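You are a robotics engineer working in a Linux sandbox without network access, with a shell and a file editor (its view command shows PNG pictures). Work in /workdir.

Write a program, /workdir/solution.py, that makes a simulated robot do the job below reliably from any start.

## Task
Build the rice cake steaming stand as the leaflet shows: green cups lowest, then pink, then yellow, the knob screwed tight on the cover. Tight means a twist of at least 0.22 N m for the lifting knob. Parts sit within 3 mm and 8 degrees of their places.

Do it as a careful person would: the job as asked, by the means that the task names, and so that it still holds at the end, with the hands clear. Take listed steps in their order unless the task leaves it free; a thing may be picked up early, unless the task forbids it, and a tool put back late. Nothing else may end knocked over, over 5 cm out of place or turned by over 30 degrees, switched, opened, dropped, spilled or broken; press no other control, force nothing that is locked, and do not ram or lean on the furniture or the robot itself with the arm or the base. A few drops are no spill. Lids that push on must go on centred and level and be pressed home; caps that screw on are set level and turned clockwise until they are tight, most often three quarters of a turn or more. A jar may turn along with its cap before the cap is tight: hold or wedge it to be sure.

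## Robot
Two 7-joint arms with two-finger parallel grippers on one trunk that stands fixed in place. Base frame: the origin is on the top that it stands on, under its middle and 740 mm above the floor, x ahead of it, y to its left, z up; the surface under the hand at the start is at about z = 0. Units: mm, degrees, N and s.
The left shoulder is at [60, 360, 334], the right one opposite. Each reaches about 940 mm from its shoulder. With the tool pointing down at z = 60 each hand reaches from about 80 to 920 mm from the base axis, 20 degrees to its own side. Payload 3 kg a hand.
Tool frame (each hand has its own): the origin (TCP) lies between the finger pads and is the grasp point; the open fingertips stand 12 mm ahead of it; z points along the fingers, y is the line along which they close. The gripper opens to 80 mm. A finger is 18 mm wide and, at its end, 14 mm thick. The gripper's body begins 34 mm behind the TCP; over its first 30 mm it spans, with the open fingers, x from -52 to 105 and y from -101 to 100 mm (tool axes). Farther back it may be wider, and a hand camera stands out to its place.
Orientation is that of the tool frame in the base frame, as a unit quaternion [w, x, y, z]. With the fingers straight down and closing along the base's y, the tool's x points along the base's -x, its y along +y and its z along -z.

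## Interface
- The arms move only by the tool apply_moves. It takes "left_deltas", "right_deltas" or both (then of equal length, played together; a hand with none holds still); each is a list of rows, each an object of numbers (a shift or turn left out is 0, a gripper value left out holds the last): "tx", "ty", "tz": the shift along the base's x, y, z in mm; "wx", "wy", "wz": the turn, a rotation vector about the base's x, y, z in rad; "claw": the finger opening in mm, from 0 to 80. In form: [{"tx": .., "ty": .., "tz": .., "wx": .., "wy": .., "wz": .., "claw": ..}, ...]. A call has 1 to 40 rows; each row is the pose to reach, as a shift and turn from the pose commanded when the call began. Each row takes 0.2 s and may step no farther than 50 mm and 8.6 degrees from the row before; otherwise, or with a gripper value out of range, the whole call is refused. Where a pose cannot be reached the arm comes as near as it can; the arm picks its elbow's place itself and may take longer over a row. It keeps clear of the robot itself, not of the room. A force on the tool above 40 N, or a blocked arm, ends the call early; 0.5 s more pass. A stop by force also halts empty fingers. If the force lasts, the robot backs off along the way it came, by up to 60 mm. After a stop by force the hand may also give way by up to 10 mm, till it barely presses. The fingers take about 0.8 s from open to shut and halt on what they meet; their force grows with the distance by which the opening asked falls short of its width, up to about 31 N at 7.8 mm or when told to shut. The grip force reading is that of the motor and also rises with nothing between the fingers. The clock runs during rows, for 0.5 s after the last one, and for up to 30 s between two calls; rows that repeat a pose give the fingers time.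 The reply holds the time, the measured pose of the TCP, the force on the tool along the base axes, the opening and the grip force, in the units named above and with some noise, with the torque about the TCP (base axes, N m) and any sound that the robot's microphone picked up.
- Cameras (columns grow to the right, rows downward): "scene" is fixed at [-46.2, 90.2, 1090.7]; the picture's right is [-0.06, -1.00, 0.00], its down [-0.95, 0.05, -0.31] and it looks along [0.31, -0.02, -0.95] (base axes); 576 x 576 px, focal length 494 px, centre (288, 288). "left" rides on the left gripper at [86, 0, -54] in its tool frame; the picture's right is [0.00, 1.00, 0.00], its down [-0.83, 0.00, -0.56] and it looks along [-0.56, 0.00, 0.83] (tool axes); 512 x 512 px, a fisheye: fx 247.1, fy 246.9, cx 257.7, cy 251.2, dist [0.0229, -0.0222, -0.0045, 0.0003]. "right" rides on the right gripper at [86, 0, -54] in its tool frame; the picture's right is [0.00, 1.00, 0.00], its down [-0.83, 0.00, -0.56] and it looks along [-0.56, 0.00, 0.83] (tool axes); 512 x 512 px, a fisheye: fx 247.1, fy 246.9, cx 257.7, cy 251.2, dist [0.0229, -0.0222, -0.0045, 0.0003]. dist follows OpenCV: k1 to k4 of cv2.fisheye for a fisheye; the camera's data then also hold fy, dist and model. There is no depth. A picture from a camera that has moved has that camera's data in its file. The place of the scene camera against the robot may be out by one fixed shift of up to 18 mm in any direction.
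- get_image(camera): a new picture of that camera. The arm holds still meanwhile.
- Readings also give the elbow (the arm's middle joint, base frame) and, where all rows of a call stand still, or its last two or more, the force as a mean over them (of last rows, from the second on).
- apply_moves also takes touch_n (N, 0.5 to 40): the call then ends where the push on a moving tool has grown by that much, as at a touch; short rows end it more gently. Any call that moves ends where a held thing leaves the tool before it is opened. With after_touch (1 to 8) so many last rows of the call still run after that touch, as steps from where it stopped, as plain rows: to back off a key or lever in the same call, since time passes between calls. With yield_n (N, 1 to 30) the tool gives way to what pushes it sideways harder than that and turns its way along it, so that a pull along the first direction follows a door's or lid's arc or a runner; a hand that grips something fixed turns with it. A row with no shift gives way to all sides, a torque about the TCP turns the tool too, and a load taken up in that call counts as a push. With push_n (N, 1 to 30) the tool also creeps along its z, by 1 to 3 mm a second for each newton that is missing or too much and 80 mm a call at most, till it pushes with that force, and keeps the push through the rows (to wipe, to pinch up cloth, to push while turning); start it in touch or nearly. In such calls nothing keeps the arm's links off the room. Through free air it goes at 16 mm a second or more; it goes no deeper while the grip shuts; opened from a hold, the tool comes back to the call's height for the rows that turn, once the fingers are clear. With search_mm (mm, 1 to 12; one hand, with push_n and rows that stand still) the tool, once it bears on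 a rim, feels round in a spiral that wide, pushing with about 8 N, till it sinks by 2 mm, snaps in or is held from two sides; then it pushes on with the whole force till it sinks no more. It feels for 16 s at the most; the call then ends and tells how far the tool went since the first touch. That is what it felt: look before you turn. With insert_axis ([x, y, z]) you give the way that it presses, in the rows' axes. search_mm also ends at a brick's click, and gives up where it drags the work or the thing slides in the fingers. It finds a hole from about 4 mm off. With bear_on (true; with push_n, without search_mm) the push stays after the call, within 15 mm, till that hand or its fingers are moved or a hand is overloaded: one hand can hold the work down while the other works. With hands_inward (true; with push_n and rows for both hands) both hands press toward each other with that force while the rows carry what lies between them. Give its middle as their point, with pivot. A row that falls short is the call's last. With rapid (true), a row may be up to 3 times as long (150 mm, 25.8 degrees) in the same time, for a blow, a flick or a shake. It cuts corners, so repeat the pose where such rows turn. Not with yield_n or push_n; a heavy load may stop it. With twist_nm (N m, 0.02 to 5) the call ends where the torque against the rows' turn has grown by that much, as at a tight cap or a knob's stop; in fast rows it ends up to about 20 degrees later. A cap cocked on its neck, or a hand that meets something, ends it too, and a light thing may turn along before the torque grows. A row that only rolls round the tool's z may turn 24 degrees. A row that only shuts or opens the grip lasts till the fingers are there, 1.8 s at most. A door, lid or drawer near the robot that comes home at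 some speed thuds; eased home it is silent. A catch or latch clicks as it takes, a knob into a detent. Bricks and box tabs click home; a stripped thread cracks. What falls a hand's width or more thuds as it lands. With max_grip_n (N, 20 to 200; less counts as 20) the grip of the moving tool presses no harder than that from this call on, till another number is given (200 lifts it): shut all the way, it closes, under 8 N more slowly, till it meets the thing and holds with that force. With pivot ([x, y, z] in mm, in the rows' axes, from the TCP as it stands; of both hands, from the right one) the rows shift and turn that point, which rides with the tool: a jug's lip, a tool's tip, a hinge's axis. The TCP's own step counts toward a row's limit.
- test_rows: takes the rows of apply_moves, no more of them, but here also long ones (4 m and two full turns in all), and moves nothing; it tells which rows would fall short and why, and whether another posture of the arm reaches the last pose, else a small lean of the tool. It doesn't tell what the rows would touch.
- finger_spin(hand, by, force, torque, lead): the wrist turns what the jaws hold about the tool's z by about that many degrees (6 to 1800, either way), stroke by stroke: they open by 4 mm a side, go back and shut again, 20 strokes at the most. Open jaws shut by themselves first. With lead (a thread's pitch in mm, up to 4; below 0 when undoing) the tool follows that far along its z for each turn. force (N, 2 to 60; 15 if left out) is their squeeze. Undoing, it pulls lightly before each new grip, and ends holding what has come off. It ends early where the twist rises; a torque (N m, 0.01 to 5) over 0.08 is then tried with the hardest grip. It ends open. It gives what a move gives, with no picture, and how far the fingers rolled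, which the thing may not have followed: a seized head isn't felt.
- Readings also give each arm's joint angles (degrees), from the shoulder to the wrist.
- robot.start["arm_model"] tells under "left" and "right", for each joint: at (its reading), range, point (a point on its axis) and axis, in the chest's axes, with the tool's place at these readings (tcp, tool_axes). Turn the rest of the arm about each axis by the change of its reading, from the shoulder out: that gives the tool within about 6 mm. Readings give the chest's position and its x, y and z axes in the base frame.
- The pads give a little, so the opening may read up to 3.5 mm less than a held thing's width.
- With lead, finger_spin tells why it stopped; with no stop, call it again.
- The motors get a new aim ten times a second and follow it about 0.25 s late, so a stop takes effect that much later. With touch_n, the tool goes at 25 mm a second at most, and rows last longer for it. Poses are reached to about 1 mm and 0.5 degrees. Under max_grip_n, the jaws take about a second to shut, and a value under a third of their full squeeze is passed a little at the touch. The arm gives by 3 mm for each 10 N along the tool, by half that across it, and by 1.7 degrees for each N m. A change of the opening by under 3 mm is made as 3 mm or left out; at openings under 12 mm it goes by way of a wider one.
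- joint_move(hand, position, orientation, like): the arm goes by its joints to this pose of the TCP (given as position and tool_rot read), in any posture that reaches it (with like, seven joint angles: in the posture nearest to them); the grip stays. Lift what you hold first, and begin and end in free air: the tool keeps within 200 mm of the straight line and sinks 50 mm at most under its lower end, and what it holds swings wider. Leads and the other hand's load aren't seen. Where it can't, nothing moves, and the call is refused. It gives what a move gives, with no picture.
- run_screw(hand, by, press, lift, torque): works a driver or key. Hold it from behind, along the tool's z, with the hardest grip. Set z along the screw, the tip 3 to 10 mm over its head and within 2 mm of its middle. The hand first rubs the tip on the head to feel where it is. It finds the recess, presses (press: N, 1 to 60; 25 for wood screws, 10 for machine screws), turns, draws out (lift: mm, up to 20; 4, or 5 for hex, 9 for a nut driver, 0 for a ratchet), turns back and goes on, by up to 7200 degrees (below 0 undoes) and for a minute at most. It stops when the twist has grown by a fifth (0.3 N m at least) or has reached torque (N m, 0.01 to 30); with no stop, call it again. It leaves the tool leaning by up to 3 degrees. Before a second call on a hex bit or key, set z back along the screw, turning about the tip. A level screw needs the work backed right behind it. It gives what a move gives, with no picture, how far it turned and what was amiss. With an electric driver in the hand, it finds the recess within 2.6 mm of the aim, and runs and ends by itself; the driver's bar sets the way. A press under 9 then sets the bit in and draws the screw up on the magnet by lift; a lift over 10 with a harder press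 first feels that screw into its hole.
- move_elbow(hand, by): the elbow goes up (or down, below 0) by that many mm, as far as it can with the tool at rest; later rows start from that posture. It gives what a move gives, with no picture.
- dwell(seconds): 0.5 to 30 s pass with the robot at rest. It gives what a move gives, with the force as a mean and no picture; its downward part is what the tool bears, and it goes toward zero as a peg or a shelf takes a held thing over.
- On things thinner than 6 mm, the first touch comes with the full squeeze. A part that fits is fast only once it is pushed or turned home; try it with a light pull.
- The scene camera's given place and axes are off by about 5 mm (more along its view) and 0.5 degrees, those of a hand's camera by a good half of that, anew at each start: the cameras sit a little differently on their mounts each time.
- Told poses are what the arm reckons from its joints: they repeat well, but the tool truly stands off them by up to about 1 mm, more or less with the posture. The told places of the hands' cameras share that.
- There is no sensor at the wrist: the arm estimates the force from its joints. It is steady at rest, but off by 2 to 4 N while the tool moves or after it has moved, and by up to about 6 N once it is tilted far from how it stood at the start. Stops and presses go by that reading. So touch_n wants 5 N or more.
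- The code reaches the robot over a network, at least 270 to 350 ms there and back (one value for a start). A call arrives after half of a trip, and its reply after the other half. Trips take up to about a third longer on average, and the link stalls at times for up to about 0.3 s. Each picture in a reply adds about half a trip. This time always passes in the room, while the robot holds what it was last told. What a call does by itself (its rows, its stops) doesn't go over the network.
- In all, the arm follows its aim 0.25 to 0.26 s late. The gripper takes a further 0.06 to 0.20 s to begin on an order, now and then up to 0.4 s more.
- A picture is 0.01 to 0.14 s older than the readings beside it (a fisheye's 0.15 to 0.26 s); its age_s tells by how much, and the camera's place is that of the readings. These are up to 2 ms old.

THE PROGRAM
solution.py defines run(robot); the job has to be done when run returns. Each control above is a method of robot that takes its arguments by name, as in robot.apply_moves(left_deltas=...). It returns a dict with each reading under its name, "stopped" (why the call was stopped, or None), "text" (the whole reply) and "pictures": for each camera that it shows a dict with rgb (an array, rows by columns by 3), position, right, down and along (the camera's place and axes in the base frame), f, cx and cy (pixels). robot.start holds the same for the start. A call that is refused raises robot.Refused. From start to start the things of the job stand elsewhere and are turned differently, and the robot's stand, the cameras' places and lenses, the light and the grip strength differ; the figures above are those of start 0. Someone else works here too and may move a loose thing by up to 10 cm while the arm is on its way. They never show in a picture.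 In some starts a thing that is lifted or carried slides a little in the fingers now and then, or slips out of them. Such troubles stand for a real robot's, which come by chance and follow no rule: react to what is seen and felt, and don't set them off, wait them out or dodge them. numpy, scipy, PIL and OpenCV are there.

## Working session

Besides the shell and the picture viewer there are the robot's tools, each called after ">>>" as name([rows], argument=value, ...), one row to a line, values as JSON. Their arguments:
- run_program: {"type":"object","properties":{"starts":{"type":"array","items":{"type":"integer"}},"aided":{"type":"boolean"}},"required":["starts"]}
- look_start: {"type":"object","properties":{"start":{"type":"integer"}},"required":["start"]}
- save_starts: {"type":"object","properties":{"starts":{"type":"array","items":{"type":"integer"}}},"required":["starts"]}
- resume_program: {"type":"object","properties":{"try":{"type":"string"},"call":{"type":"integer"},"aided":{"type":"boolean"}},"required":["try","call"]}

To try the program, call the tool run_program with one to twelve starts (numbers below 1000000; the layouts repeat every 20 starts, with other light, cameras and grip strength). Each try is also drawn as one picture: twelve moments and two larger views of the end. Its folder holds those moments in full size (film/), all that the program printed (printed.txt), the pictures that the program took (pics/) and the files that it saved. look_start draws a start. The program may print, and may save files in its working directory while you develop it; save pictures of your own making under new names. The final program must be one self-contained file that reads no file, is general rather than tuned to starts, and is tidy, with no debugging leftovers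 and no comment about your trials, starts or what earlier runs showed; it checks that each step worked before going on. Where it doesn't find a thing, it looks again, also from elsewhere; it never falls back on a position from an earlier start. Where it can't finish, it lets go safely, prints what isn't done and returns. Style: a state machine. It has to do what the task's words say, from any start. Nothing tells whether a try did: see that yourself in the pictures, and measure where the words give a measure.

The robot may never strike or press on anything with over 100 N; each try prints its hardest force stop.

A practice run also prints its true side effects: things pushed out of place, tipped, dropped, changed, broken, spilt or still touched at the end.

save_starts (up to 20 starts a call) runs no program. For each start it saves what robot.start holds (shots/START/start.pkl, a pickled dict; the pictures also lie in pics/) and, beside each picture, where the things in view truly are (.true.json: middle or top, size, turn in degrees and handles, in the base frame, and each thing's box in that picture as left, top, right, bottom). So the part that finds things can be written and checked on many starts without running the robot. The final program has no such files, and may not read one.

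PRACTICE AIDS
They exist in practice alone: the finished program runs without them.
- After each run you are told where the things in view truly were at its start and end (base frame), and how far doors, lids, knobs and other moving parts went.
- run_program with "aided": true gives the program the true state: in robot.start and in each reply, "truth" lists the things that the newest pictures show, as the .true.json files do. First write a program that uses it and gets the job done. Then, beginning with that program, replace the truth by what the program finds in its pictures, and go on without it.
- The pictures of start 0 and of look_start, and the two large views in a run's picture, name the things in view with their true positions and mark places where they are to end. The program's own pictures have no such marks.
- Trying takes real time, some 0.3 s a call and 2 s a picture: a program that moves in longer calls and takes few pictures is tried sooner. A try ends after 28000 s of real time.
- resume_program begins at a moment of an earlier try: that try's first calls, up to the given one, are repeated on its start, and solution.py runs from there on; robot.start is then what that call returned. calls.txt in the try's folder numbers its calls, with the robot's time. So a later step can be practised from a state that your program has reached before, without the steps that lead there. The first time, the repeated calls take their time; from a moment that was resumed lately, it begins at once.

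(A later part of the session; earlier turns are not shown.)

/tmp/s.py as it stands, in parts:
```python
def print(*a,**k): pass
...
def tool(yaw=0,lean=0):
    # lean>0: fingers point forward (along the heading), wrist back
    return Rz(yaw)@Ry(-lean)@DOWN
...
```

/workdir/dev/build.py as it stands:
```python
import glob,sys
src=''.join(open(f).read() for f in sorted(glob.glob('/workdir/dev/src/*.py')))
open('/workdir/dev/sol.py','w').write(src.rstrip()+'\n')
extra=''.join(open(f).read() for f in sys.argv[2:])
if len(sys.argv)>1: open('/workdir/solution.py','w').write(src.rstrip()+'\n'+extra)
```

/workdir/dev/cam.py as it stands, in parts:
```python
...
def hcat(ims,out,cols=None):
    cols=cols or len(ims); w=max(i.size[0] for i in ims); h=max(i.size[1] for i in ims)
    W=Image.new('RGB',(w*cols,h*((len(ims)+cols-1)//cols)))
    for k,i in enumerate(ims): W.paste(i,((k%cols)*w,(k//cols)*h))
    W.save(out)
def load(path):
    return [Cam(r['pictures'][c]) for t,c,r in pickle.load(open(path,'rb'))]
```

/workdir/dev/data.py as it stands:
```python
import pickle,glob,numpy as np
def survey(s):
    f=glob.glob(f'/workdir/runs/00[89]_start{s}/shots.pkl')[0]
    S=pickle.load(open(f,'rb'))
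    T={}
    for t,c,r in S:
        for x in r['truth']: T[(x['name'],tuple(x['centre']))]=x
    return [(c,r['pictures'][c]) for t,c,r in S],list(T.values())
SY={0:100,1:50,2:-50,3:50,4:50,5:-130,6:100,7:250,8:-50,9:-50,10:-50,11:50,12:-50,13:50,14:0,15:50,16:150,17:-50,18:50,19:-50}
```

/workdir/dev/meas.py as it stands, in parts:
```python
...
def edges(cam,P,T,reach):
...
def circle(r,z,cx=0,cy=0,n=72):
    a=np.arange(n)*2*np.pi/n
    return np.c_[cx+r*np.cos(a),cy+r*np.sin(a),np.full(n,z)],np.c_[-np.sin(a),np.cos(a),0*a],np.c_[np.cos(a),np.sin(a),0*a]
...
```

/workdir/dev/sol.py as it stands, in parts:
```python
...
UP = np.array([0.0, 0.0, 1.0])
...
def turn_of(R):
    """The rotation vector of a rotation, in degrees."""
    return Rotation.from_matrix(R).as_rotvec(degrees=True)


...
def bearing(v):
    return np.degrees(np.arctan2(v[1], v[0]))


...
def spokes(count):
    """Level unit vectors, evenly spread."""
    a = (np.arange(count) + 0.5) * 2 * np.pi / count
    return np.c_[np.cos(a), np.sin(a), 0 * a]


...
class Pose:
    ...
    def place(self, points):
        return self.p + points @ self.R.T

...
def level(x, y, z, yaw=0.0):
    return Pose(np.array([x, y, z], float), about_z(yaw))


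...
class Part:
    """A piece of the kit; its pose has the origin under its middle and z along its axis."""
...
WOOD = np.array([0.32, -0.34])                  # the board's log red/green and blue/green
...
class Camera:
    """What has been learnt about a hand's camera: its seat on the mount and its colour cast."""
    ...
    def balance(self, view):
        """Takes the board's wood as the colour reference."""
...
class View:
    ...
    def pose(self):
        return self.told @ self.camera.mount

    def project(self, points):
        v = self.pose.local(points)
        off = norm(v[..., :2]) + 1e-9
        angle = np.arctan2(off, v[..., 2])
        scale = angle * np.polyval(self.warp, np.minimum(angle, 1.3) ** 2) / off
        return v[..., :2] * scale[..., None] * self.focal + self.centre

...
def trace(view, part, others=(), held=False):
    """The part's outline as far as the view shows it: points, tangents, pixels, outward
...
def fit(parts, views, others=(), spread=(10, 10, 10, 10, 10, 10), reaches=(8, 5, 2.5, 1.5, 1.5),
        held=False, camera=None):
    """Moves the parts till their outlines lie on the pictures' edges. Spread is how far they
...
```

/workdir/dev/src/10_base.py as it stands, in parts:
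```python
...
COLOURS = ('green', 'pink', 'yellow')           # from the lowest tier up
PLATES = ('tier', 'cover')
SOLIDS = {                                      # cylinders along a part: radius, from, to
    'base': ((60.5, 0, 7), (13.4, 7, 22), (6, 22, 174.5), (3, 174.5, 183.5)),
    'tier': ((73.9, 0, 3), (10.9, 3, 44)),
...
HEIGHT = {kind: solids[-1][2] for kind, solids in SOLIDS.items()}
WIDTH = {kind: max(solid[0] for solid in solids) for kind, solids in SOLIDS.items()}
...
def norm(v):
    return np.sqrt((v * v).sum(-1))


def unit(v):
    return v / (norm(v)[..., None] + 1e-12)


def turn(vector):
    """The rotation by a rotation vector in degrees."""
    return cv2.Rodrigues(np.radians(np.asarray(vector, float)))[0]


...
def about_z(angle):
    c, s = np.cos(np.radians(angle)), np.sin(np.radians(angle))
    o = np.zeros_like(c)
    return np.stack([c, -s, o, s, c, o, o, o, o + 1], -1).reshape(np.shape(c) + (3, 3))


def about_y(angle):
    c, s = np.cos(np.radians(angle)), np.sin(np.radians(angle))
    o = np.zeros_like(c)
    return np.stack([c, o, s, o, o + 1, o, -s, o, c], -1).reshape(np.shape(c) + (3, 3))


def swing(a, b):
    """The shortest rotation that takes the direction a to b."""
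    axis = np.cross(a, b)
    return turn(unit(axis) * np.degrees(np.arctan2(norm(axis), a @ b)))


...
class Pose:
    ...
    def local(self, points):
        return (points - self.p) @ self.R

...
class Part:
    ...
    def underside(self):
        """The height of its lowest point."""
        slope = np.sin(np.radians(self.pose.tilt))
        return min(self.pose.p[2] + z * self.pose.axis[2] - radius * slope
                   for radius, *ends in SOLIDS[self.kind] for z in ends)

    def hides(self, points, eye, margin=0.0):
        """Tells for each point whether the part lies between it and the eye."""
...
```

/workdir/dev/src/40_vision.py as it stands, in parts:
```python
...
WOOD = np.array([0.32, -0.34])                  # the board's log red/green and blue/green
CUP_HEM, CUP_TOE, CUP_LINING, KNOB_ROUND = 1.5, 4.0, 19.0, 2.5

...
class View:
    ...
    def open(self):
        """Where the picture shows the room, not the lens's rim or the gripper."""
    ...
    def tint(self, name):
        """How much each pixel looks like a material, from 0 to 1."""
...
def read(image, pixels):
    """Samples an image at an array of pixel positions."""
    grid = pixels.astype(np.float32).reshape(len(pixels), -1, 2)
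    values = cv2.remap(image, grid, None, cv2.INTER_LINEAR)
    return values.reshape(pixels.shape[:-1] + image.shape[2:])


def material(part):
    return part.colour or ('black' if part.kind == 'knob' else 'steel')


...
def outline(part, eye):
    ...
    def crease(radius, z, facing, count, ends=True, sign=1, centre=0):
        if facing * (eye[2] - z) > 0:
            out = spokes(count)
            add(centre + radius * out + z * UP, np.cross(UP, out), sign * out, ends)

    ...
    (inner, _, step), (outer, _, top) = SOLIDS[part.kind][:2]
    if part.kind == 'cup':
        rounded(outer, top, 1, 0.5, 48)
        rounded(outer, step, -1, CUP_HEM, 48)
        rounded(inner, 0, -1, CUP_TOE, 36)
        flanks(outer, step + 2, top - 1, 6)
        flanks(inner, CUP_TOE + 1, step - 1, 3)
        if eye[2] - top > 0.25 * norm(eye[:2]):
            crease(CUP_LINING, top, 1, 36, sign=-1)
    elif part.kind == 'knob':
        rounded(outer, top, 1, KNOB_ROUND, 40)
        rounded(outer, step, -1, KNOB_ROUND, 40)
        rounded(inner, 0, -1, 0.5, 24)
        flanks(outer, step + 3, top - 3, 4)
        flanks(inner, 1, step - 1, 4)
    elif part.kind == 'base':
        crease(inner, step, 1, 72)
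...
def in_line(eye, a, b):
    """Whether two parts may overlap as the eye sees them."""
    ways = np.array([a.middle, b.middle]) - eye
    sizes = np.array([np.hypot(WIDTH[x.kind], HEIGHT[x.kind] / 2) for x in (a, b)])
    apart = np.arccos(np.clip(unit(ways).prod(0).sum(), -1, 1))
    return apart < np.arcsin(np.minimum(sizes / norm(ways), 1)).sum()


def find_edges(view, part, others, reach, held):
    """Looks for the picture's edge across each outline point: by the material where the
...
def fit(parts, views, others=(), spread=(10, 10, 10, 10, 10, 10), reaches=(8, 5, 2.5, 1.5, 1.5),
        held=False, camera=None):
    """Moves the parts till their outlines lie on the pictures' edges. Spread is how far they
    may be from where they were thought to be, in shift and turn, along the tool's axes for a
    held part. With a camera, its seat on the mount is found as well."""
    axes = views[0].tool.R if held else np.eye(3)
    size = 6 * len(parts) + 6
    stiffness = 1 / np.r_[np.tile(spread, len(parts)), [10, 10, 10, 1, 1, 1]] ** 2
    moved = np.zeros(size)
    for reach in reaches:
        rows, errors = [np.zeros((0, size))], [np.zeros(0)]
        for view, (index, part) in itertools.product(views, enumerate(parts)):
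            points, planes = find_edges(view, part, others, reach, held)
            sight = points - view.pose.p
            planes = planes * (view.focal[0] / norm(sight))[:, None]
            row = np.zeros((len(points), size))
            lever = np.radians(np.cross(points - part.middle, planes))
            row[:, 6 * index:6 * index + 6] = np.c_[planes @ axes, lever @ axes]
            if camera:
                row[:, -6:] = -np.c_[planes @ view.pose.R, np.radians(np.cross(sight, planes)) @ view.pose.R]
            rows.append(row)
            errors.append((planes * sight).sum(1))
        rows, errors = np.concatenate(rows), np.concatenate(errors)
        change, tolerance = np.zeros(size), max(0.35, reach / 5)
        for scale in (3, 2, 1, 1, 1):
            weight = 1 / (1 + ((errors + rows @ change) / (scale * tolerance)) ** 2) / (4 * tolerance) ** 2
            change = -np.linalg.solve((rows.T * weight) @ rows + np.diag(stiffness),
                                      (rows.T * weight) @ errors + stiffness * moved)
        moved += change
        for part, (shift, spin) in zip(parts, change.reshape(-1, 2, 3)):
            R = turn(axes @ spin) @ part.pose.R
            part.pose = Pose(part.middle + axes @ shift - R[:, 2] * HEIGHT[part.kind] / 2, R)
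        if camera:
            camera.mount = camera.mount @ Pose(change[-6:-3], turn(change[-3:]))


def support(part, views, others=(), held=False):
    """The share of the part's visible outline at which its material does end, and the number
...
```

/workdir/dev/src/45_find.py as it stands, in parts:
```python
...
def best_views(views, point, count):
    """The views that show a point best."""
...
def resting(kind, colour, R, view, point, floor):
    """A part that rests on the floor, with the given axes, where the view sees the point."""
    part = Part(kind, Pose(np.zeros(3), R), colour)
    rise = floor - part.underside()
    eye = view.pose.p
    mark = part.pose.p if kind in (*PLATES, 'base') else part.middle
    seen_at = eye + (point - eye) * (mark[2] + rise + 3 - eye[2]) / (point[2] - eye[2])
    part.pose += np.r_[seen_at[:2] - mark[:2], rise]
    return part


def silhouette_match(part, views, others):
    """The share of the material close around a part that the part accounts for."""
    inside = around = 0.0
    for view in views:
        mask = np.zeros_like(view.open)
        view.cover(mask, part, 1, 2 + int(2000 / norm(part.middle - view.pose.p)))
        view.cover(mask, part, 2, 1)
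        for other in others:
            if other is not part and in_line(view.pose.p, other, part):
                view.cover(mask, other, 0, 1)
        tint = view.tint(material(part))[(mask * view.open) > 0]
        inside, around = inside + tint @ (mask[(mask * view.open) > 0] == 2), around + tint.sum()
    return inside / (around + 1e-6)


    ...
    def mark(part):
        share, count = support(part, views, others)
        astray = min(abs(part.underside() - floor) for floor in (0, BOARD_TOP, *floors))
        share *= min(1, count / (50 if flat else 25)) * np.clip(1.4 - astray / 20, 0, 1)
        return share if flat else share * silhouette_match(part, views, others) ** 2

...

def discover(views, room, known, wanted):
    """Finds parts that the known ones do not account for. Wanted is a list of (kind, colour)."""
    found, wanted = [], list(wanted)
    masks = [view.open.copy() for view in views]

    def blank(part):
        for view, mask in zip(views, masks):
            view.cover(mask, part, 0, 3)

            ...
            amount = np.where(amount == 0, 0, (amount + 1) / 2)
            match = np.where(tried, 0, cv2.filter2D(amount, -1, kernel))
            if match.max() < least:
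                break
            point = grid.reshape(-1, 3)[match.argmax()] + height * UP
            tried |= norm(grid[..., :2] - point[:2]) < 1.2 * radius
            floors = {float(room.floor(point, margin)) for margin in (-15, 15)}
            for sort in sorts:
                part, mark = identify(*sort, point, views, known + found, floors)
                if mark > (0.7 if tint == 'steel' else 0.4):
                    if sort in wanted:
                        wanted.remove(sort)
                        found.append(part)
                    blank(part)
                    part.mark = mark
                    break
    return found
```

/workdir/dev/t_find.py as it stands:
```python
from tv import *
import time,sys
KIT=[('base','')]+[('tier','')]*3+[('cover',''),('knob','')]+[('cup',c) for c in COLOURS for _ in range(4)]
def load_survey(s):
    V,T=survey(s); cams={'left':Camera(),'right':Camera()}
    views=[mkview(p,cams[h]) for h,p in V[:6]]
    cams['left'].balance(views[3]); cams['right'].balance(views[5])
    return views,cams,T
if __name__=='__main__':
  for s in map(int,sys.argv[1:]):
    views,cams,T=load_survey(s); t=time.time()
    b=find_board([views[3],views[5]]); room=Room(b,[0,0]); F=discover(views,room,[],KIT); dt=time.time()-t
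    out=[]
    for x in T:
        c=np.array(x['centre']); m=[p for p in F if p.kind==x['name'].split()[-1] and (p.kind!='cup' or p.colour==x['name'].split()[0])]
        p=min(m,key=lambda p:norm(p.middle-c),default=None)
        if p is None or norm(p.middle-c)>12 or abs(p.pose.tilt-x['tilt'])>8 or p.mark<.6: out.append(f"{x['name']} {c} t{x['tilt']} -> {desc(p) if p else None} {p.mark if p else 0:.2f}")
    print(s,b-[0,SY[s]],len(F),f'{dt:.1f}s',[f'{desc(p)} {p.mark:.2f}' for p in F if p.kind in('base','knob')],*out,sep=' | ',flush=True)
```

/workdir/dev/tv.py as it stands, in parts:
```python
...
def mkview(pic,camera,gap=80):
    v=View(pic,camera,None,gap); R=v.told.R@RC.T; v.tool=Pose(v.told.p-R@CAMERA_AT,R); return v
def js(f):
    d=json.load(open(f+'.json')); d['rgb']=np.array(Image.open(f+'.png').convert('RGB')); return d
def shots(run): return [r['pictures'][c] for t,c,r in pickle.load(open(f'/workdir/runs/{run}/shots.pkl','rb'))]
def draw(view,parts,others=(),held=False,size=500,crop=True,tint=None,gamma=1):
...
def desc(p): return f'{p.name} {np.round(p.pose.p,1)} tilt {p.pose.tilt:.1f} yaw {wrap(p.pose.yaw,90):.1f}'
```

```bash
cd /workdir/runs; sed -n 1,80p 007*/printed.txt | cut -c1-130 | grep -v "^snap" | head -75; sed -n 1,12p 006*/printed.txt | cut -c1-150
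```

```text
grip left 50 50.1 0.1 [547.3, 169.1, 324.8] [0.2, 0.0, -0.2] 1.1 []
jgo left [512.5 480.5 120. ] err [0.1 0.7 0.3] 0.12 None [-19.4   9.4   4.3 143.7  -1.5  26.9 -72. ] [-16.3, 9.4, 1.3, 143.6, -0.4
go left [512.5 480.5  56. ] err [ 0.  -0.5 -0.5] 0.12 None [-18.3, 19.9, 2.9, 142.4, -3.3, 17.9, -70.7] [] F [1.6, -0.5, 1.1] t 5.
grip left 0 21.6 30.8 [512.3, 479.9, 55.6] [1.8, -0.6, 1.5] 7.3 []
go left [512.5 480.5 130. ] err [-0.6  0.   0. ] 0.11 None [-19.3, 7.8, 4.2, 143.8, -1.2, 28.4, -72.2] [] F [1.9, -0.4, -1.4] t 8.
jgo left [420 330 150] err [43.1 49.6 -2.9] 12.05 stopped (left hand): the held thing left the tool; the commanded pose is now the
jgo left [400 250 280] err [-0.6  0.   0.1] 0.27 None [ 14.1 -30.5   3.9 156.8   2.4  53.7 -74. ] [14.6, -30.7, 3.4, 157.0, 2.2, 5
jgo left [303.7 100.8 280. ] err [-0.2 -0.3 -0.1] 0.18 None [ 41.3 -30.9   5.5 157.    3.5  53.8 -46. ] [41.2, -31.0, 5.8, 157.1, 
go left [303.7 100.8 246. ] err [-0.2  0.1  0.2] 0.14 None [41.1, -27.3, 6.0, 159.8, 3.8, 47.3, -46.0] [] F [1.2, -1.5, 2.1] t 15.
go left [303.7 100.8 169. ] err [ 0.7  0.3 40.3] 0.14 stopped in row 10 (left hand): the force on the tool changed by as much as w
     ["stopped in row 10 (left hand): the force on the tool changed by as much as was asked; the commanded pose now lies on the ro
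grip left 40 40.0 0.1 [304.5, 101.1, 209.3] [0.7, 0.3, 1.7] 19.6 []
go left [303.7 100.8 280. ] err [-0.2 -0.2  0.8] 0.3 None [41.1, -30.9, 5.8, 156.9, 3.8, 54.0, -46.1] [] F [2.1, 0.1, -1.5] t 20.8
jgo left [420 330 200] err [0.2 0.3 0.3] 0.16 None [  3.  -19.5   1.9 161.6   1.1  37.9 -86. ] [4.1, -19.4, 0.6, 161.4, 0.4, 38.2,
grip left 50 50.1 0.0 [420.3, 330.1, 200.3] [1.1, -2.0, 0.3] 24.8 []
jgo left [293.4 268.8 120. ] err [-0.3  0.3  0.3] 0.27 None [  79.5    8.2  -63.7  152.3 -162.4  -25.1   90. ] [80.0, 7.9, -64.2, 
go left [293.4 268.8  56. ] err [ 0.1  0.3 -0.2] 0.6 None [50.1, 18.0, -40.3, 154.6, -136.5, -16.4, 58.7] [] F [1.5, 0.6, 2.6] t 3
grip left 0 21.6 31.0 [293.5, 268.8, 56.1] [1.3, -0.3, 2.1] 32.9 []
go left [293.4 268.8 130. ] err [0.5 0.1 0.2] 0.14 None [87.6, 7.5, -71.1, 151.7, -164.8, -27.1, 92.8] [] F [1.0, 0.4, -2.1] t 34.
refused left [420 330 150] [ 33. -12. -31. 163. -13.  28. -76.] it found no way there; nothing moved
refused left [400 250 280] [ 52. -36. -34. 156. -23.  57. -54.] it found no way there; nothing moved
refused left [304. 101. 280.] [ 82. -37. -35. 156. -24.  58. -24.] it found no way there; nothing moved
go left [303.7 100.8 246. ] err [ -8.1 121.7 -86. ] 0.26 None [113.7, 8.8, -89.1, 147.9, -163.4, -32.9, 100.5] [] F [1.6, 0.9, -1.
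     ['left hand out of reach, approached as far as the arm can: row 4 (row 4: joint 5, 6 at its end (1 is at the shoulder); short
go left [303.7 100.8 169. ] err [-5.1 92.3 -6.5] 1.49 None [109.2, 8.5, -79.8, 145.2, -163.6, -32.9, 105.9] [] F [0.8, 1.7, -1.7] 
     ['left hand out of reach, approached as far as the arm can: row 7 (row 7: joint 5, 6 at its end (1 is at the shoulder); short
grip left 40 40.6 0.0 [298.6, 193.0, 162.4] [1.4, 1.9, -0.3] 40.7 ['heard: thud']
go left [303.7 100.8 280. ] err [  -5.1   92.3 -117.6] 0.0 None [109.2, 8.6, -79.8, 145.2, -163.6, -32.9, 105.8] [] F [1.4, 1.9, -
     ['left hand out of reach, approached as far as the arm can: row 1 (row 1: joint 5, 6 at its end (1 is at the shoulder); short
jgo left [420 330 200] err [ 0.  -0.1  0. ] 0.36 None [ 33.6 -22.3 -31.9 161.1 -18.3  39.6 -72. ] [32.8, -22.3, -31.1, 161.3, -18.
grip left 50 50.4 0.0 [420.2, 330.1, 199.9] [2.7, -1.3, -0.4] 48.9 []
jgo left [235.4 471.7 120. ] err [-0.3 -0.3  0.1] 0.2 None [ 52.1 -10.7 -75.2 161.2 153.6 -23.8  30. ] [52.1, -11.3, -74.8, 161.4,
go left [235.4 471.7  56. ] err [ 0.4  0.2 -0.4] 0.15 None [117.5, -12.0, -132.1, 166.0, 123.6, -10.6, 69.2] [] F [0.7, -0.6, 1.0]
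grip left 0 21.6 31.1 [235.5, 471.7, 56.0] [1.5, 0.6, 4.0] 57.0 []
go left [235.4 471.7 130. ] err [-0.4 -0.6 -8.8] 0.2 stopped in row 2 (left hand): the held thing left the tool; the commanded pos
     ['stopped in row 2 (left hand): the held thing left the tool; the commanded pose is now the measured one']
jgo left [420 330 150] err [0.5 0.  0. ] 0.2 None [ 32.8 -12.  -31.  162.9 -13.2  28.1 -76. ] [30.9, -11.8, -28.8, 162.8, -12.3, 2
jgo left [400 250 280] err [-0.1  0.6  0. ] 0.3 None [ 33.7 -31.5 -16.  156.6 -10.2  54.3 -64. ] [33.8, -31.7, -16.1, 156.8, -10.4
jgo left [303.7 100.8 280. ] err [-0.1 -0.2  0.2] 0.23 None [ 57.  -31.2 -10.4 156.9  -6.6  54.  -38. ] [55.7, -31.2, -9.0, 157.0,
go left [303.7 100.8 246. ] err [-0.1  0.7 -0.3] 0.32 None [55.7, -27.4, -9.5, 159.8, -5.9, 47.5, -39.1] [] F [2.2, -1.0, 0.4] t 6
go left [303.7 100.8 169. ] err [ 0.3  0.  40.4] 0.16 stopped in row 10 (left hand): the force on the tool changed by as much as w
     ["stopped in row 10 (left hand): the force on the tool changed by as much as was asked; the commanded pose now lies on the ro
grip left 40 40.0 0.0 [303.9, 100.8, 209.3] [1.2, -1.3, 3.2] 73.0 []
go left [303.7 100.8 280. ] err [ 0.1 -0.2  0.1] 0.0 None [54.9, -31.1, -8.3, 157.0, -5.3, 53.9, -38.9] [] F [0.7, -0.4, -1.2] t 7
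jgo left [420 330 200] err [-0.2  0.1 -0.3] 0.14 None [ 16.7 -19.9 -13.2 161.5  -7.3  38.1 -80. ] [16.7, -19.9, -13.3, 161.5, -7.1
jgo left [561.  219.7  89.6] err [ 0.4 -0.3 -0.5] 0.23 None [ 18.1  22.5  -2.8 126.5   5.2  40.  -18. ] [18.0, 22.6, -2.7, 126.4, 
go left [551.3 219.9  29.4] err [-0.2  0.3  1. ] 0.17 None [17.5, 29.6, -1.8, 127.1, 5.8, 32.4, -18.4] [] F [-0.1, -2.2, 1.3] t 81
grip left 0 21.6 31.2 [551.1, 220.2, 29.9] [0.1, -1.8, 1.1] 82.3 []
go left [548.3 220.  290.6] err [-0.7  0.1 -0.4] 0.16 None [17.5, 0.6, -2.2, 122.5, 2.3, 65.9, -15.0] [] F [1.2, 0.3, -1.8] t 84.3
jgo left [303.7 100.8 280. ] err [-0.5 -0.3 -0.3] 0.23 None [ 45.3 -30.7   1.5 157.    1.   53.7 -44. ] [45.3, -30.9, 1.6, 157.2, 
go left [303.7 100.8 222. ] err [ 0.1  0.4 -0.1] 0.16 None [45.0, -24.0, 1.8, 161.5, 1.3, 42.4, -44.3] [] F [-1.3, -0.1, -1.2] t 8
go left [303.7 100.8 184. ] err [0.7 0.1 0.6] 0.32 None [44.7, -17.8, 2.3, 163.0, 0.8, 35.1, -43.9] [] F [0.9, -1.8, 1.3] t 90.9 3
grip left 40 40.6 0.0 [304.4, 101.0, 184.1] [0.3, -0.6, 2.8] 92.2 ['heard: thud']
go left [303.7 100.8 280. ] err [-0.7 -0.5  1. ] 0.0 None [44.7, -30.7, 2.3, 156.8, 1.2, 54.1, -44.1] [] F [0.7, 0.0, -0.8] t 93.6
jgo left [420 330 200] err [-0.4  0.2 -0.6] 0.27 None [  3.  -19.5   1.9 161.6   1.1  37.9 -86. ] [3.9, -19.4, 1.0, 161.6, 0.3, 37
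   TRUTH {'name': 'drip cover', 'centre': [305.0, 100.0, 47.0], 'size': [146.0, 146.0, 22.0], 'yaw': -90.0, 'tilt': 0, 'foot_top_z
grip left 50 50.4 0.1 [419.7, 330.2, 199.8] [1.4, -3.2, 2.4] 98.3 []
jgo left [473.4  52.4 110. ] err [-0.2 -0.3  0.1] 0.28 None [ 33.3  16.6   3.2 134.5  -1.9  28.9  -2. ] [33.6, 16.7, 3.0, 134.3, -
[]
go left [473.4  52.4  36. ] err [0.2 0.2 0.3] 0.35 None [33.7, 27.5, 2.4, 132.8, -2.9, 19.4, -1.3] [] F [0.8, -0.3, 2.3] t 103.3 1
grip left 0 32.2 30.9 [473.4, 52.8, 36.0] [1.0, 0.3, 2.3] 105.3 []
go left [473.4  52.4 260. ] err [-0.4  0.   0. ] 0.11 None [31.6, -0.6, 5.0, 130.7, 0.2, 49.6, -3.4] [] F [1.6, -0.9, -0.1] t 107.
jgo left [303.7 100.8 250. ] err [-0.2 -0.1  0.2] 0.16 None [ 41.3 -27.7   5.8 159.5   3.6  48.1 -46. ] [41.6, -27.7, 5.6, 159.5, 
go left [303.7 100.8 228. ] err [ 0.   0.  -0.2] 0.0 None [41.5, -24.8, 5.7, 161.0, 3.5, 43.7, -45.8] [] F [0.0, -0.3, 2.6] t 111.
go left [303.7 100.8 208. ] err [0.5 0.5 9.9] 0.11 stopped in row 11 (left hand): the force on the tool changed by as much as was 
     ["stopped in row 11 (left hand): the force on the tool changed by as much as was asked; the commanded pose now lies on the ro
[]
spin 159.4 92.41929006576538 [301.1, 98.5, 216.5] [2.3, -1.9, 0.6] [0.21, 0.13, 0.06] 50.4 [80.5, -27.9, -36.5, 161.1, -23.7, 44.0
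grip left 50 50.1 0.1 [547.3, 169.1, 324.8] [0.3, 0.0, -0.3] 1.1 []
jgo left [512.5 480.5 120. ] err [-0.1  0.   0.2] 0.25 None [-19.4   9.4   4.3 143.7  -1.5  26.9 -72. ] [-15.5, 9.4, 0.6, 143.7, 0.1, 27.1, -73.3] F [
go left [512.5 480.5  55. ] err [-0.1 -0.1 -0.2] 0.35 None [-18.1, 20.0, 2.6, 142.6, -3.8, 17.3, -70.2] [] F [2.7, 1.0, 1.8] t 5.9 1.0
grip left 0 21.6 31.3 [512.4, 480.5, 54.9] [2.5, 1.0, 1.6] 7.4 []
go left [512.5 480.5 280. ] err [-0.4 -0.2  0.2] 0.26 None [-18.7, -10.0, 3.8, 138.2, 0.5, 51.6, -73.4] [] F [1.5, -2.0, -1.2] t 9.5 4.1
jgo left [303.7 100.8 280. ] err [-0.5  0.2  0. ] 0.3 None [ 41.3 -30.9   5.5 157.    3.5  53.8 -46. ] [41.1, -31.1, 5.8, 157.2, 3.9, 53.6, -46.1] F [
go left [303.7 100.8 246. ] err [ 0.   0.3 -0.9] 0.41 None [40.9, -27.0, 6.3, 159.7, 3.6, 47.4, -46.2] [] F [1.2, -0.9, 1.5] t 13.5 1.7
go left [303.7 100.8 210. ] err [ 0.6 -0.3  0.8] 0.23 None [40.8, -22.3, 6.5, 162.0, 4.0, 40.1, -46.1] [] F [0.9, 0.2, 1.9] t 16.0 3.9
grip left 40 40.6 0.1 [304.4, 100.5, 210.9] [1.1, 0.0, 3.1] 17.4 ['heard: thud']
go left [303.7 100.8 280. ] err [-0.5 -0.5  0.6] 0.11 None [40.9, -30.9, 5.9, 156.9, 3.9, 54.0, -46.1] [] F [0.4, 0.1, -1.2] t 18.7 0.9
snap left up 0.9
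jgo left [450 300 280] err [-0.2  0.6  0.6] 0.36 None [  6.8 -23.    1.9 150.8   1.   52.2 -82. ] [7.6, -23.0, 1.0, 150.8, 0.9, 52.3, -82.1] F [1.0, -
```

```bash
cd /workdir/dev; cat > t_c3.py <<'E'
from tv import *
import sol
S=shots('004_start0'); cam=Camera(); cam.mount=Pose(np.array([1.6,0,11.]),np.eye(3))
V=[mkview(S[i],cam) for i in (21,22,23)]
p=js(f'/workdir/runs/006_start0/pics/049_right'); cam.balance(mkview(S[23],cam)); cam.wood=WOOD; print(cam.brightness)
c=Part('cup',level(459,-344,0),'pink'); fit([c],V,camera=cam,spread=(5,5,1,1,1,1)); print(desc(c),cam.mount.p,turn_of(cam.mount.R))
ims=[]
for v in V:
    u=v.project(c.middle); sc=5; lo=u-62
    im=cv2.warpAffine((255*(v.rgb/255)**.7).astype(np.uint8),np.array([[sc,0,-lo[0]*sc],[0,sc,-lo[1]*sc]]),(620,620),flags=cv2.INTER_CUBIC)
    for a in trace(v,c)[2]: cv2.circle(im,tuple(np.round((a-lo)*sc).astype(int)),1,(0,255,0),-1)
    for z,col in ((12,(255,255,0)),(16,(0,255,255))):
        P=c.pose.place(19.5*spokes(40)+z*UP); P=P[(P-c.middle)@(v.pose.p-c.middle)<-500]
        for a in v.project(P): cv2.circle(im,tuple(np.round((a-lo)*sc).astype(int)),1,col,-1)
    ims.append(Image.fromarray(im))
hcat(ims[:2],'/tmp/a.png',2)
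E
python3 t_c3.py
```

```text
26.992746
pink cup [ 459.2 -343.3    0. ] tilt 0.6 yaw -0.0 [ 0.57823151  0.40300937 10.09509609] [0.4332238  0.18270998 0.14740497]
```

View /tmp/a.png

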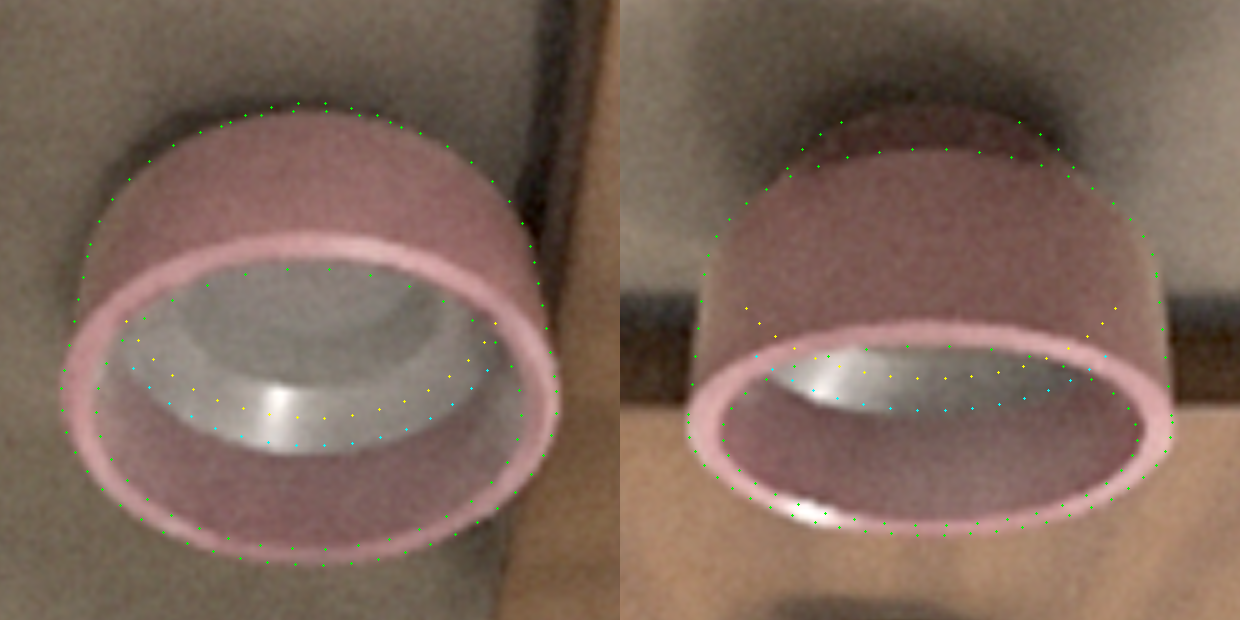

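```bash
cd /workdir/dev; python3 - <<'E'
import re
p='src/40_vision.py'; s=open(p).read()
s=s.replace("CUP_HEM, CUP_TOE, CUP_LINING, KNOB_ROUND = 1.5, 4.0, 19.0, 2.5","CUP_HEM, CUP_TOE, KNOB_ROUND = 2.5, 5.0, 2.5    # radii of rounded edges\nCUP_MOUTH, CUP_LINING = 19.6, 16.5              # inner radius, and the top of the steel inside")
s=s.replace("crease(CUP_LINING, top, 1, 36, sign=-1)","crease(CUP_MOUTH, top, 1, 36, False, -1)")
s=s.replace('''        held=False, camera=None):
    """Moves the parts till their outlines lie on the pictures' edges. Spread is how far they
    may be from where they were thought to be, in shift and turn, along the tool's axes for a
    held part. With a camera, its seat on the mount is found as well."""
    axes = views[0].tool.R if held else np.eye(3)
    size = 6 * len(parts) + 6
    stiffness = 1 / np.r_[np.tile(spread, len(parts)), [10, 10, 10, 1, 1, 1]] ** 2
    moved = np.zeros(size)
    for reach in reaches:
        rows, errors = [np.zeros((0, size))], [np.zeros(0)]
        for view, (index, part) in itertools.product(views, enumerate(parts)):
            points, planes = find_edges(view, part, others, reach, held)
            sight = points - view.pose.p
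            planes = planes * (view.focal[0] / norm(sight))[:, None]
            row = np.zeros((len(points), size))
            lever = np.radians(np.cross(points - part.middle, planes))
            row[:, 6 * index:6 * index + 6] = np.c_[planes @ axes, lever @ axes]
''','''        held=False, camera=None):
    """Moves the parts, as one body, till their outlines lie on the pictures' edges. Spread is how
    far they may be from where they were thought to be, in shift and turn, along the tool's axes
    for a held part. With a camera, its seat on the mount is found as well."""
    axes = views[0].tool.R if held else np.eye(3)
    stiffness = 1 / np.r_[spread, 10, 10, 10, 1, 1, 1] ** 2
    moved = np.zeros(12)
    for reach in reaches:
        rows, errors, pivot = [np.zeros((0, 12))], [np.zeros(0)], parts[0].middle
        for view, part in itertools.product(views, parts):
            points, planes = find_edges(view, part, others, reach, held)
            sight = points - view.pose.p
            planes = planes * (view.focal[0] / norm(sight))[:, None]
            row = np.zeros((len(points), 12))
            row[:, :6] = np.c_[planes @ axes, np.radians(np.cross(points - pivot, planes)) @ axes]
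''')
s=s.replace("row[:, -6:] = -np.c_","row[:, 6:] = -np.c_").replace("change, tolerance = np.zeros(size),","change, tolerance = np.zeros(12),")
s=s.replace('''        for part, (shift, spin) in zip(parts, change.reshape(-1, 2, 3)):
            R = turn(axes @ spin) @ part.pose.R
            part.pose = Pose(part.middle + axes @ shift - R[:, 2] * HEIGHT[part.kind] / 2, R)
        if camera:
            camera.mount = camera.mount @ Pose(change[-6:-3], turn(change[-3:]))
''','''        for part in parts:
            part.pose = Pose(pivot + axes @ change[:3], turn(axes @ change[3:6])) @ (part.pose + -pivot)
        if camera:
            camera.mount = camera.mount @ Pose(change[6:9], turn(change[9:]))
''')
s=s.rstrip()+'''


def resemblance(part, views, others=(), held=False):
    """How well the part's material fills its silhouette and no more, from 0 to 1."""
    grid = np.mgrid[-1:1:31j, -1:1:31j, 0:1].reshape(3, -1).T
    disc = grid[norm(grid) <= 1] * 1.15 * np.hypot(WIDTH[part.kind], HEIGHT[part.kind] / 2)
    wrong = area = 1.0
    for view in views:
        eye = view.pose.p
        ways = part.middle + disc @ swing(UP, unit(part.middle - eye)).T - eye
        pixels = view.project(eye + ways)
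        expected = silhouette = part.hides(eye + 3 * ways, eye)
        counts = (read(view.open, pixels) > 0) | (held & silhouette)
        start, rays = part.pose.local(eye), ways @ part.pose.R
        if part.kind == 'cup' and start[2] > HEIGHT['cup']:
            mouth, lining = (norm((start + rays * (z - start[2]) / (rays[:, 2:] + 1e-9))[:, :2]) < CUP_MOUTH
                             for z in (HEIGHT['cup'], CUP_LINING))
            counts &= ~mouth | lining
            expected = silhouette & ~mouth
        for other in others:
            if other is not part and in_line(eye, other, part):
                counts &= ~other.hides(eye + np.where(silhouette, 1, 3)[:, None] * ways, eye, 1.0)
        wrong += np.abs(read(view.tint(material(part)), pixels) - expected)[counts].sum()
        area += (silhouette & counts).sum()
    return max(0.0, 1 - wrong / area)


'''
open(p,'w').write(s)
p='src/45_find.py'; s=open(p).read()
a=s.index('def silhouette_match'); b=s.index('def discover')
s=s[:a]+'''def mark(part, views, others):
    """How surely the views show the part just as it is thought to lie, from 0 to 1."""
    share, count = support(part, views, others)
    if part.kind in FLAT:
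        return share * min(1, count / 50)
    return np.sqrt(share * min(1, count / 25)) * resemblance(part, views, others)


def identify(kind, colour, point, views, others, floors):
    """Tries a kind of part in the ways that it can lie at a point; gives the best one and its mark."""
    views = best_views(views, point, 3)
    if not views:
        return None, 0

    def rated(part):
        astray = min(abs(part.underside() - floor) for floor in floors)
        return part, mark(part, views, others) * np.clip(1.15 - astray / 30, 0.5, 1)

    def tried(axes, tipping, reaches):
        parts = [resting(kind, colour, R, views[0], point, floor) for R in axes for floor in floors]
        for part in parts:
            fit([part], views, others, (12, 12, 3, tipping, tipping, 20), reaches)
        return sorted(map(rated, parts), key=lambda result: -result[1])

    yaws = (0, 22, 45, 67) if kind == 'tier' else (0,)
    results = tried(about_z(np.array(yaws)), 10 if kind in PLATES else 1, (12, 8, 5, 3.5, 2.5, 1.5))
    if kind not in FLAT and results[0][1] < 0.85:
        axes = [about_z(way) @ about_y(tilt) for tilt in (50, 90) for way in range(0, 360, 45)]
        for part, _ in tried(axes + [about_y(180)], 10, (8, 5, 3.5))[:3]:
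            fit([part], views, others, (5, 5, 3, 8, 8, 8), (3.5, 2.5, 1.5))
            results.append((part, rated(part)[1] - 0.03))
    return max(results, key=lambda result: result[1])


'''+s[b:]
s=s.replace("mark = part.pose.p if kind in (*PLATES, 'base') else part.middle","spot = part.pose.p if kind in FLAT else part.middle").replace("(mark[2] + rise","(spot[2] + rise").replace("- mark[:2], rise]","- spot[:2], rise]")
s=s.replace("part, mark = identify(","part, sureness = identify(").replace("if mark > (0.7","if sureness > (0.7").replace("part.mark = mark","part.mark = sureness")
open(p,'w').write(s)
p='src/10_base.py'; s=open(p).read()
s=s.replace("PLATES = ('tier', 'cover')\n","PLATES = ('tier', 'cover')\nFLAT = ('base', *PLATES)\n")
open(p,'w').write(s)
E
python3 build.py; sed -i 's/    b=find_board/    cams["left"].mount=Pose(np.zeros(3),np.eye(3))\n    b=find_board/' t_find.py; (python3 t_find.py 0 1 2 3 4 5 6 7 8 9 > /tmp/a.txt & python3 t_find.py 10 11 12 13 14 15 16 17 18 19 > /tmp/b.txt; wait); cat /tmp/a.txt /tmp/b.txt | cut -c1-520
```

```text
0 | [371. -10.] | 18 | 8.6s | ['base [300.8  97.8  16.2] tilt 0.8 yaw -0.1 0.82', 'knob [ 100.1 -311.4    7. ] tilt 50.2 yaw 8.4 0.42'] | green cake cup [300. -22.  29.] t0 -> green cup [282.9 -20.2  30.5] tilt 38.0 yaw -0.7 0.58 | pink cake cup [187.  44.  15.] t0 -> pink cup [182.6  41.6   1.2] tilt 0.1 yaw -0.1 0.58
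1 | [374.  -8.] | 18 | 9.1s | ['base [304.3  50.   11.7] tilt 0.5 yaw 0.3 0.98', 'knob [517.8  64.3  11.7] tilt 0.0 yaw 0.1 0.72'] | yellow cake cup [ 245. -271.   29.] t0 -> yellow cup [ 245.1 -272.6   14. ] tilt 0.1 yaw -0.1 0.58 | yellow cake cup [503. -73.  29.] t0 -> yellow cup [503.1 -76.   13.3] tilt 0.1 yaw -0.1 0.58
2 | [377.  -4.] | 18 | 8.6s | ['base [305.6 -53.2  11. ] tilt 0.3 yaw -0.0 1.00', 'knob [518.4 -53.2  10.4] tilt 0.1 yaw 0.3 0.69']
3 | [374.  -5.] | 18 | 9.8s | ['base [305.7  49.1  18.7] tilt 0.2 yaw -8.7 1.00', 'knob [543.4  45.6  18.5] tilt 85.4 yaw 1.4 0.66'] | yellow cake cup [ 200. -354.   19.] t54 -> yellow cup [ 216.3 -353.4   17.7] tilt 77.1 yaw 1.5 0.79
4 | [374.  -2.] | 18 | 10.4s | ['base [305.6  50.6  13.5] tilt 0.1 yaw -1.3 1.00', 'knob [512.6  37.3  16.3] tilt 40.4 yaw 42.6 0.65'] | green cake cup [193. -58.  19.] t55 -> green cup [210.2 -57.3  14.3] tilt 79.0 yaw -3.4 0.77 | yellow cake cup [ 235. -388.   19.] t54 -> yellow cup [ 231.3 -393.4   36.2] tilt 174.4 yaw -21.8 0.58
5 | [374. -23.] | 18 | 12.3s | ['base [ 306.7 -147.2   15.3] tilt 0.1 yaw 2.8 1.00', 'knob [ 482.5 -151.8   12.9] tilt 0.0 yaw -0.2 0.67'] | yellow cake cup [ 192. -490.   19.] t54 -> yellow cup [ 210.8 -485.4   22.6] tilt 89.5 yaw -0.7 0.75
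6 | [377.  -7.] | 18 | 12.2s | ['base [306.3 102.3  15.2] tilt 0.3 yaw 5.4 1.00', 'knob [537.9 125.1   6.7] tilt 55.5 yaw -3.1 0.41']
7 | [377.  -7.] | 18 | 13.8s | ['base [306.2 247.3  11.2] tilt 0.5 yaw 0.0 0.98', 'knob [551.3 254.2  -4.8] tilt 0.1 yaw -0.1 0.75']
8 | [380.  -4.] | 18 | 11.8s | ['base [310.3 -51.   15.6] tilt 0.5 yaw -2.4 0.73', 'knob [479.  -35.3  14.2] tilt 0.0 yaw -0.2 0.54'] | green cake cup [ 228. -176.   29.] t0 -> green cup [ 233.9 -176.1   12.8] tilt 0.0 yaw -0.1 0.57 | pink cake cup [ 464. -163.   29.] t0 -> pink cup [ 468.2 -163.7   16.2] tilt 0.2 yaw -0.0 0.52
9 | [371.  -4.] | 18 | 13.3s | ['base [301.9 -49.3  17.6] tilt 0.7 yaw 0.5 0.91', 'knob [505.1 -66.3  14.7] tilt 0.1 yaw 0.0 0.76'] | green cake cup [ 199. -189.   19.] t55 -> green cup [ 212.  -187.9   17.4] tilt 76.3 yaw -3.1 0.69 | pink cake cup [ 196. -265.   19.] t54 -> pink cup [ 209.5 -263.3   23.5] tilt 88.5 yaw -4.5 0.74
10 | [371. -10.] | 18 | 8.0s | ['base [302.7 -51.3  15.7] tilt 0.2 yaw 1.0 1.00', 'knob [505.4 -86.1  12.3] tilt 0.0 yaw 0.2 0.72']
11 | [377.  -5.] | 18 | 9.0s | ['base [303.9  52.6  14.8] tilt 0.6 yaw 1.9 0.90', 'knob [502.4  19.   12. ] tilt 0.0 yaw -0.0 0.70'] | pink cake cup [ 199. -291.   19.] t55 -> pink cup [ 218.1 -291.5   17. ] tilt 81.0 yaw -2.5 0.79
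12 | [374.  -1.] | 18 | 9.2s | ['base [303.7 -48.7  17.7] tilt 0.5 yaw 2.2 0.93', 'knob [521.3 -14.8  15.6] tilt 0.1 yaw 0.2 0.67']
13 | [374. -11.] | 18 | 9.5s | ['base [304.7  49.7  11. ] tilt 0.7 yaw -2.9 0.97', 'knob [490.4  77.9  11.9] tilt 0.0 yaw -0.1 0.67'] | green cake cup [ 199. -131.   19.] t55 -> green cup [ 214.5 -133.3   19. ] tilt 78.2 yaw -7.0 0.70
14 | [377.   0.] | 18 | 10.9s | ['base [305.6   3.1  11.5] tilt 1.1 yaw -5.7 0.85', 'knob [612.8  12.4  25.2] tilt 178.5 yaw 26.9 0.56'] | green cake cup [ 193. -144.   19.] t55 -> green cup [ 194.2 -142.6   35.2] tilt 177.0 yaw -26.2 0.67 | pink cake cup [ 199. -334.   19.] t54 -> pink cup [ 220.9 -333.4   14.1] tilt 82.4 yaw -4.3 0.74 | yellow cake cup [ 371. -442.   19.] t55 -> yellow cup [ 375.  -445.6   34.7] tilt 178.2 yaw 32.3 0.59
15 | [377.  -2.] | 18 | 11.3s | ['base [306.4  48.5  14.8] tilt 0.5 yaw -0.5 1.00', 'knob [480.2   8.1  13.2] tilt 0.0 yaw 0.2 0.68'] | green cake cup [ 191. -359.   19.] t55 -> green cup [ 210.2 -358.5   13.5] tilt 77.9 yaw 3.3 0.70
16 | [374.  -6.] | 18 | 10.7s | ['base [303.7 150.2  16.4] tilt 0.5 yaw -0.9 0.98', 'knob [446.8 115.9  15.5] tilt 0.0 yaw -0.2 0.65'] | yellow cake cup [193.  63.  19.] t55 -> yellow cup [209.1  61.4  25.9] tilt 90.2 yaw -2.5 0.67
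17 | [377.  -1.] | 18 | 13.6s | ['base [306.8 -46.6  18.5] tilt 0.5 yaw 0.3 1.00', 'knob [459.4 -28.9  16.1] tilt 0.1 yaw -0.0 0.67'] | yellow cake cup [ 197. -374.   20.] t38 -> yellow cup [ 214.5 -370.8   24.2] tilt 93.5 yaw 0.3 0.65
18 | [377.  -5.] | 18 | 11.6s | ['base [307.4  49.6  15.4] tilt 1.0 yaw 3.9 0.99', 'knob [521.9  42.8  12. ] tilt 0.0 yaw -0.0 0.63'] | yellow cake cup [188.  89.  15.] t0 -> yellow cup [193.1  88.8  -1.6] tilt 0.1 yaw 0.1 0.56 | yellow cake cup [ 456. -385.   19.] t54 -> yellow cup [ 458.7 -387.    34.6] tilt 172.6 yaw 32.0 0.61
19 | [380.   5.] | 18 | 13.7s | ['base [308.6 -48.9  16.7] tilt 0.6 yaw -3.4 0.94', 'knob [476.2 -31.5  11.8] tilt 0.0 yaw 0.2 0.53'] | green cake cup [ 433. -127.   29.] t0 -> green cup [ 435.4 -122.2   13.8] tilt 0.1 yaw 0.0 0.51 | green cake cup [ 231. -178.   29.] t0 -> green cup [ 234.5 -173.7   12.9] tilt 0.1 yaw -0.1 0.52 | pink cake cup [ 400. -191.   29.] t0 -> pink cup [ 402.3 -186.    14. ] tilt 0.2 yaw -0.2 0.52
```

```bash
cd /workdir/dev; cat > t_cal.py <<'E'
from t_find import *
import os
def truth_parts(T):
    P=[]
    for x in T:
        if x['tilt']>0.5: continue
        k=x['name'].split()[-1]; c=x['centre']
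        P.append(Part(k,level(c[0],c[1],x['foot_top_z'][0],x['yaw']),x['name'].split()[0] if k=='cup' else ''))
    return P
def calibrated(s):
    views,cams,T=load_survey(s); P=truth_parts(T)
    f=f'/tmp/cal{s}.pkl'
    if os.path.exists(f):
        for h,m in pickle.load(open(f,'rb')).items(): cams[h].mount=Pose(*m)
    else:
        for h,c in cams.items():
            fit(P,[v for v in views if v.camera is c],P,(.3,.3,.3,.01,.01,.01),(12,8,5,3.5,2.5,1.5,1.5),camera=c)
        pickle.dump({h:(c.mount.p,c.mount.R) for h,c in cams.items()},open(f,'wb'))
    return views,cams,T,P
if __name__=='__main__':
  for s in range(20):
    views,cams,T,P=calibrated(s)
    print(s,*[f'{np.round(c.mount.p,1)} {np.round(turn_of(c.mount.R),2)}' for c in cams.values()])
E
python3 t_cal.py; cat > t_c4.py <<'E'
from t_cal import *
ims=[]
for s in (3,4,9,17):
    views,cams,T,P=calibrated(s)
    x=[x for x in T if 'cup' in x['name'] and x['tilt']>30][-1]; c=np.array(x['centre'])
    V=best_views(views,c,3); col=x['name'].split()[0]
    p,m=identify('cup',col,c+[0,0,12],views,P,{0.})
    print(x,desc(p),m,bearing(p.pose.axis))
    R=about_z(bearing(p.pose.axis))@about_y(x['tilt']); q=Part('cup',Pose(c-15*R[:,2],R),col); print('   true-like',mark(q,V,P),support(q,V,P),resemblance(q,V,P),'found',support(p,V,P),resemblance(p,V,P),q.underside())
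    for v in V[:2]: ims+=[draw(v,[p],size=300),draw(v,[q],size=300)]
hcat(ims,'/tmp/a.png',4)
E
python3 t_c4.py
```

```text
0 [1.8 3.1 2.5] [-0.11  0.05  0.15] [ 1.6 -1.2 12. ] [ 0.   -0.36 -0.22]
1 [ 0.2  2.8 -2.5] [ 0.18  0.27 -0.3 ] [ 1.9  0.2 -0.1] [-0.04  0.18 -0.27]
2 [ 0.1 -0.8  2.8] [0.05 0.11 0.35] [ 2.1  2.5 -4.3] [ 0.08  0.13 -0.12]
3 [1.4 0.1 3.3] [ 0.22 -0.16  0.32] [-0.3 -0.2  2.6] [ 0.1  -0.12  0.07]
4 [-2.2 -0.9 -0.5] [ 0.15  0.19 -0.15] [ 1.8  1.3 -3. ] [-0.25 -0.1  -0.44]
5 [-0.3  2.2 -3.4] [0.21 0.01 0.16] [-1.1 -2.   1.1] [-0.06  0.02 -0.32]
6 [-0.8 -1.  -1. ] [-0.06 -0.28  0.13] [ 1.3 -2.3  4.4] [ 0.19 -0.42  0.03]
7 [ 3.   2.7 -2.7] [ 0.4   0.2  -0.17] [ 0.2  0.1 -2.8] [ 0.08 -0.07  0.02]
8 [-5.3  3.6  4.9] [ 0.17 -0.09 -0.13] [ 0.5 -1.7 -1.6] [ 0.41 -0.03 -0.04]
9 [ 2.1  2.6 -1.8] [ 0.37 -0.08 -0.29] [2.  1.8 3. ] [-0.1  -0.29 -0.28]
10 [-0.5  0.5  5.7] [ 0.23 -0.02 -0.08] [1.9 1.6 1.1] [-0.27  0.2  -0.55]
11 [-1.6  0.7  2. ] [ 0.06 -0.1  -0.15] [-0.6 -0.5  0.2] [ 0.22  0.04 -0.01]
12 [2.8 1.9 5.3] [ 0.75 -0.17  0.29] [0.4 2.9 3.1] [ 0.3  -0.21 -0.23]
13 [ 0.9  2.7 -3.4] [ 0.1  -0.1  -0.02] [ 1.9 -0.2  7. ] [ 0.31 -0.25  0.15]
14 [-1.3  1.8 -3.1] [ 0.16 -0.03 -0.19] [ 1.6 -1.  -4.5] [ 0.24 -0.14 -0.49]
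15 [ 0.7 -1.5  1.2] [ 0.02  0.09 -0.05] [ 1.3 -0.2 -4.1] [-0.04 -0.17 -0.1 ]
16 [-0.8 -0.9  2.2] [-0.13  0.15 -0.02] [-0.6  4.3  4.7] [ 0.13 -0.29  0.  ]
17 [-1.2  1.3 -0.6] [ 0.2  -0.    0.09] [-1.2 -2.   3.2] [ 0.14 -0.21 -0.26]
18 [-1.2 -1.9 -0.1] [-0.05  0.26  0.13] [-1.3 -1.5 -2.8] [ 0.21  0.25 -0.14]
19 [ 0.9 -6.2  4.1] [-0.02  0.17  0.16] [-3.3  1.6 -4.4] [ 0.3  -0.28 -0.03]
{'name': 'yellow cake cup', 'centre': [200.0, -354.0, 19.0], 'size': [44.0, 42.0, 30.0], 'yaw': -17.0, 'tilt': 54, 'foot_top_z': [-11.0, 49.0]} yellow cup [ 216.6 -353.6   16. ] tilt 77.6 yaw 2.1 0.7933854751740717 -178.11373506995886
   true-like 0.7448246732869025 (np.float32(0.7845396), 184) 0.8409044227911683 found (np.float32(0.9712037), 204) 0.8355030769079774 -2.761050694386256
{'name': 'yellow cake cup', 'centre': [235.0, -388.0, 19.0], 'size': [44.0, 42.0, 30.0], 'yaw': 105.0, 'tilt': 54, 'foot_top_z': [-10.0, 49.0]} yellow cup [ 234.2 -377.1    6.8] tilt 47.2 yaw 2.1 0.6453521319375599 -89.89684437361193
   true-like 0.695578413888765 (np.float32(0.8489469), 214) 0.754928521942674 found (np.float32(0.87957424), 189) 0.73143382756562 -2.761050694386256
{'name': 'pink cake cup', 'centre': [196.0, -265.0, 19.0], 'size': [44.0, 42.0, 30.0], 'yaw': -6.0, 'tilt': 54, 'foot_top_z': [-10.0, 49.0]} pink cup [ 206.3 -269.9    9. ] tilt 53.1 yaw -31.0 0.7442307453412598 154.69560854829783
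   true-like 0.7694127242561547 (np.float32(0.84163076), 202) 0.8386844047788448 found (np.float32(0.84521806), 199) 0.8421433594038241 -2.761050694386256
{'name': 'yellow cake cup', 'centre': [197.0, -374.0, 20.0], 'size': [44.0, 42.0, 30.0], 'yaw': -94.0, 'tilt': 38, 'foot_top_z': [-6.0, 45.0]} yellow cup [ 213.8 -374.2   22.6] tilt 93.3 yaw -0.1 0.6481755176502093 179.8365133619195
   true-like 0.6815040527355393 (np.float32(0.77994454), 193) 0.7716788321630352 found (np.float32(0.86128443), 190) 0.7307499873173702 -1.670744909311363
```

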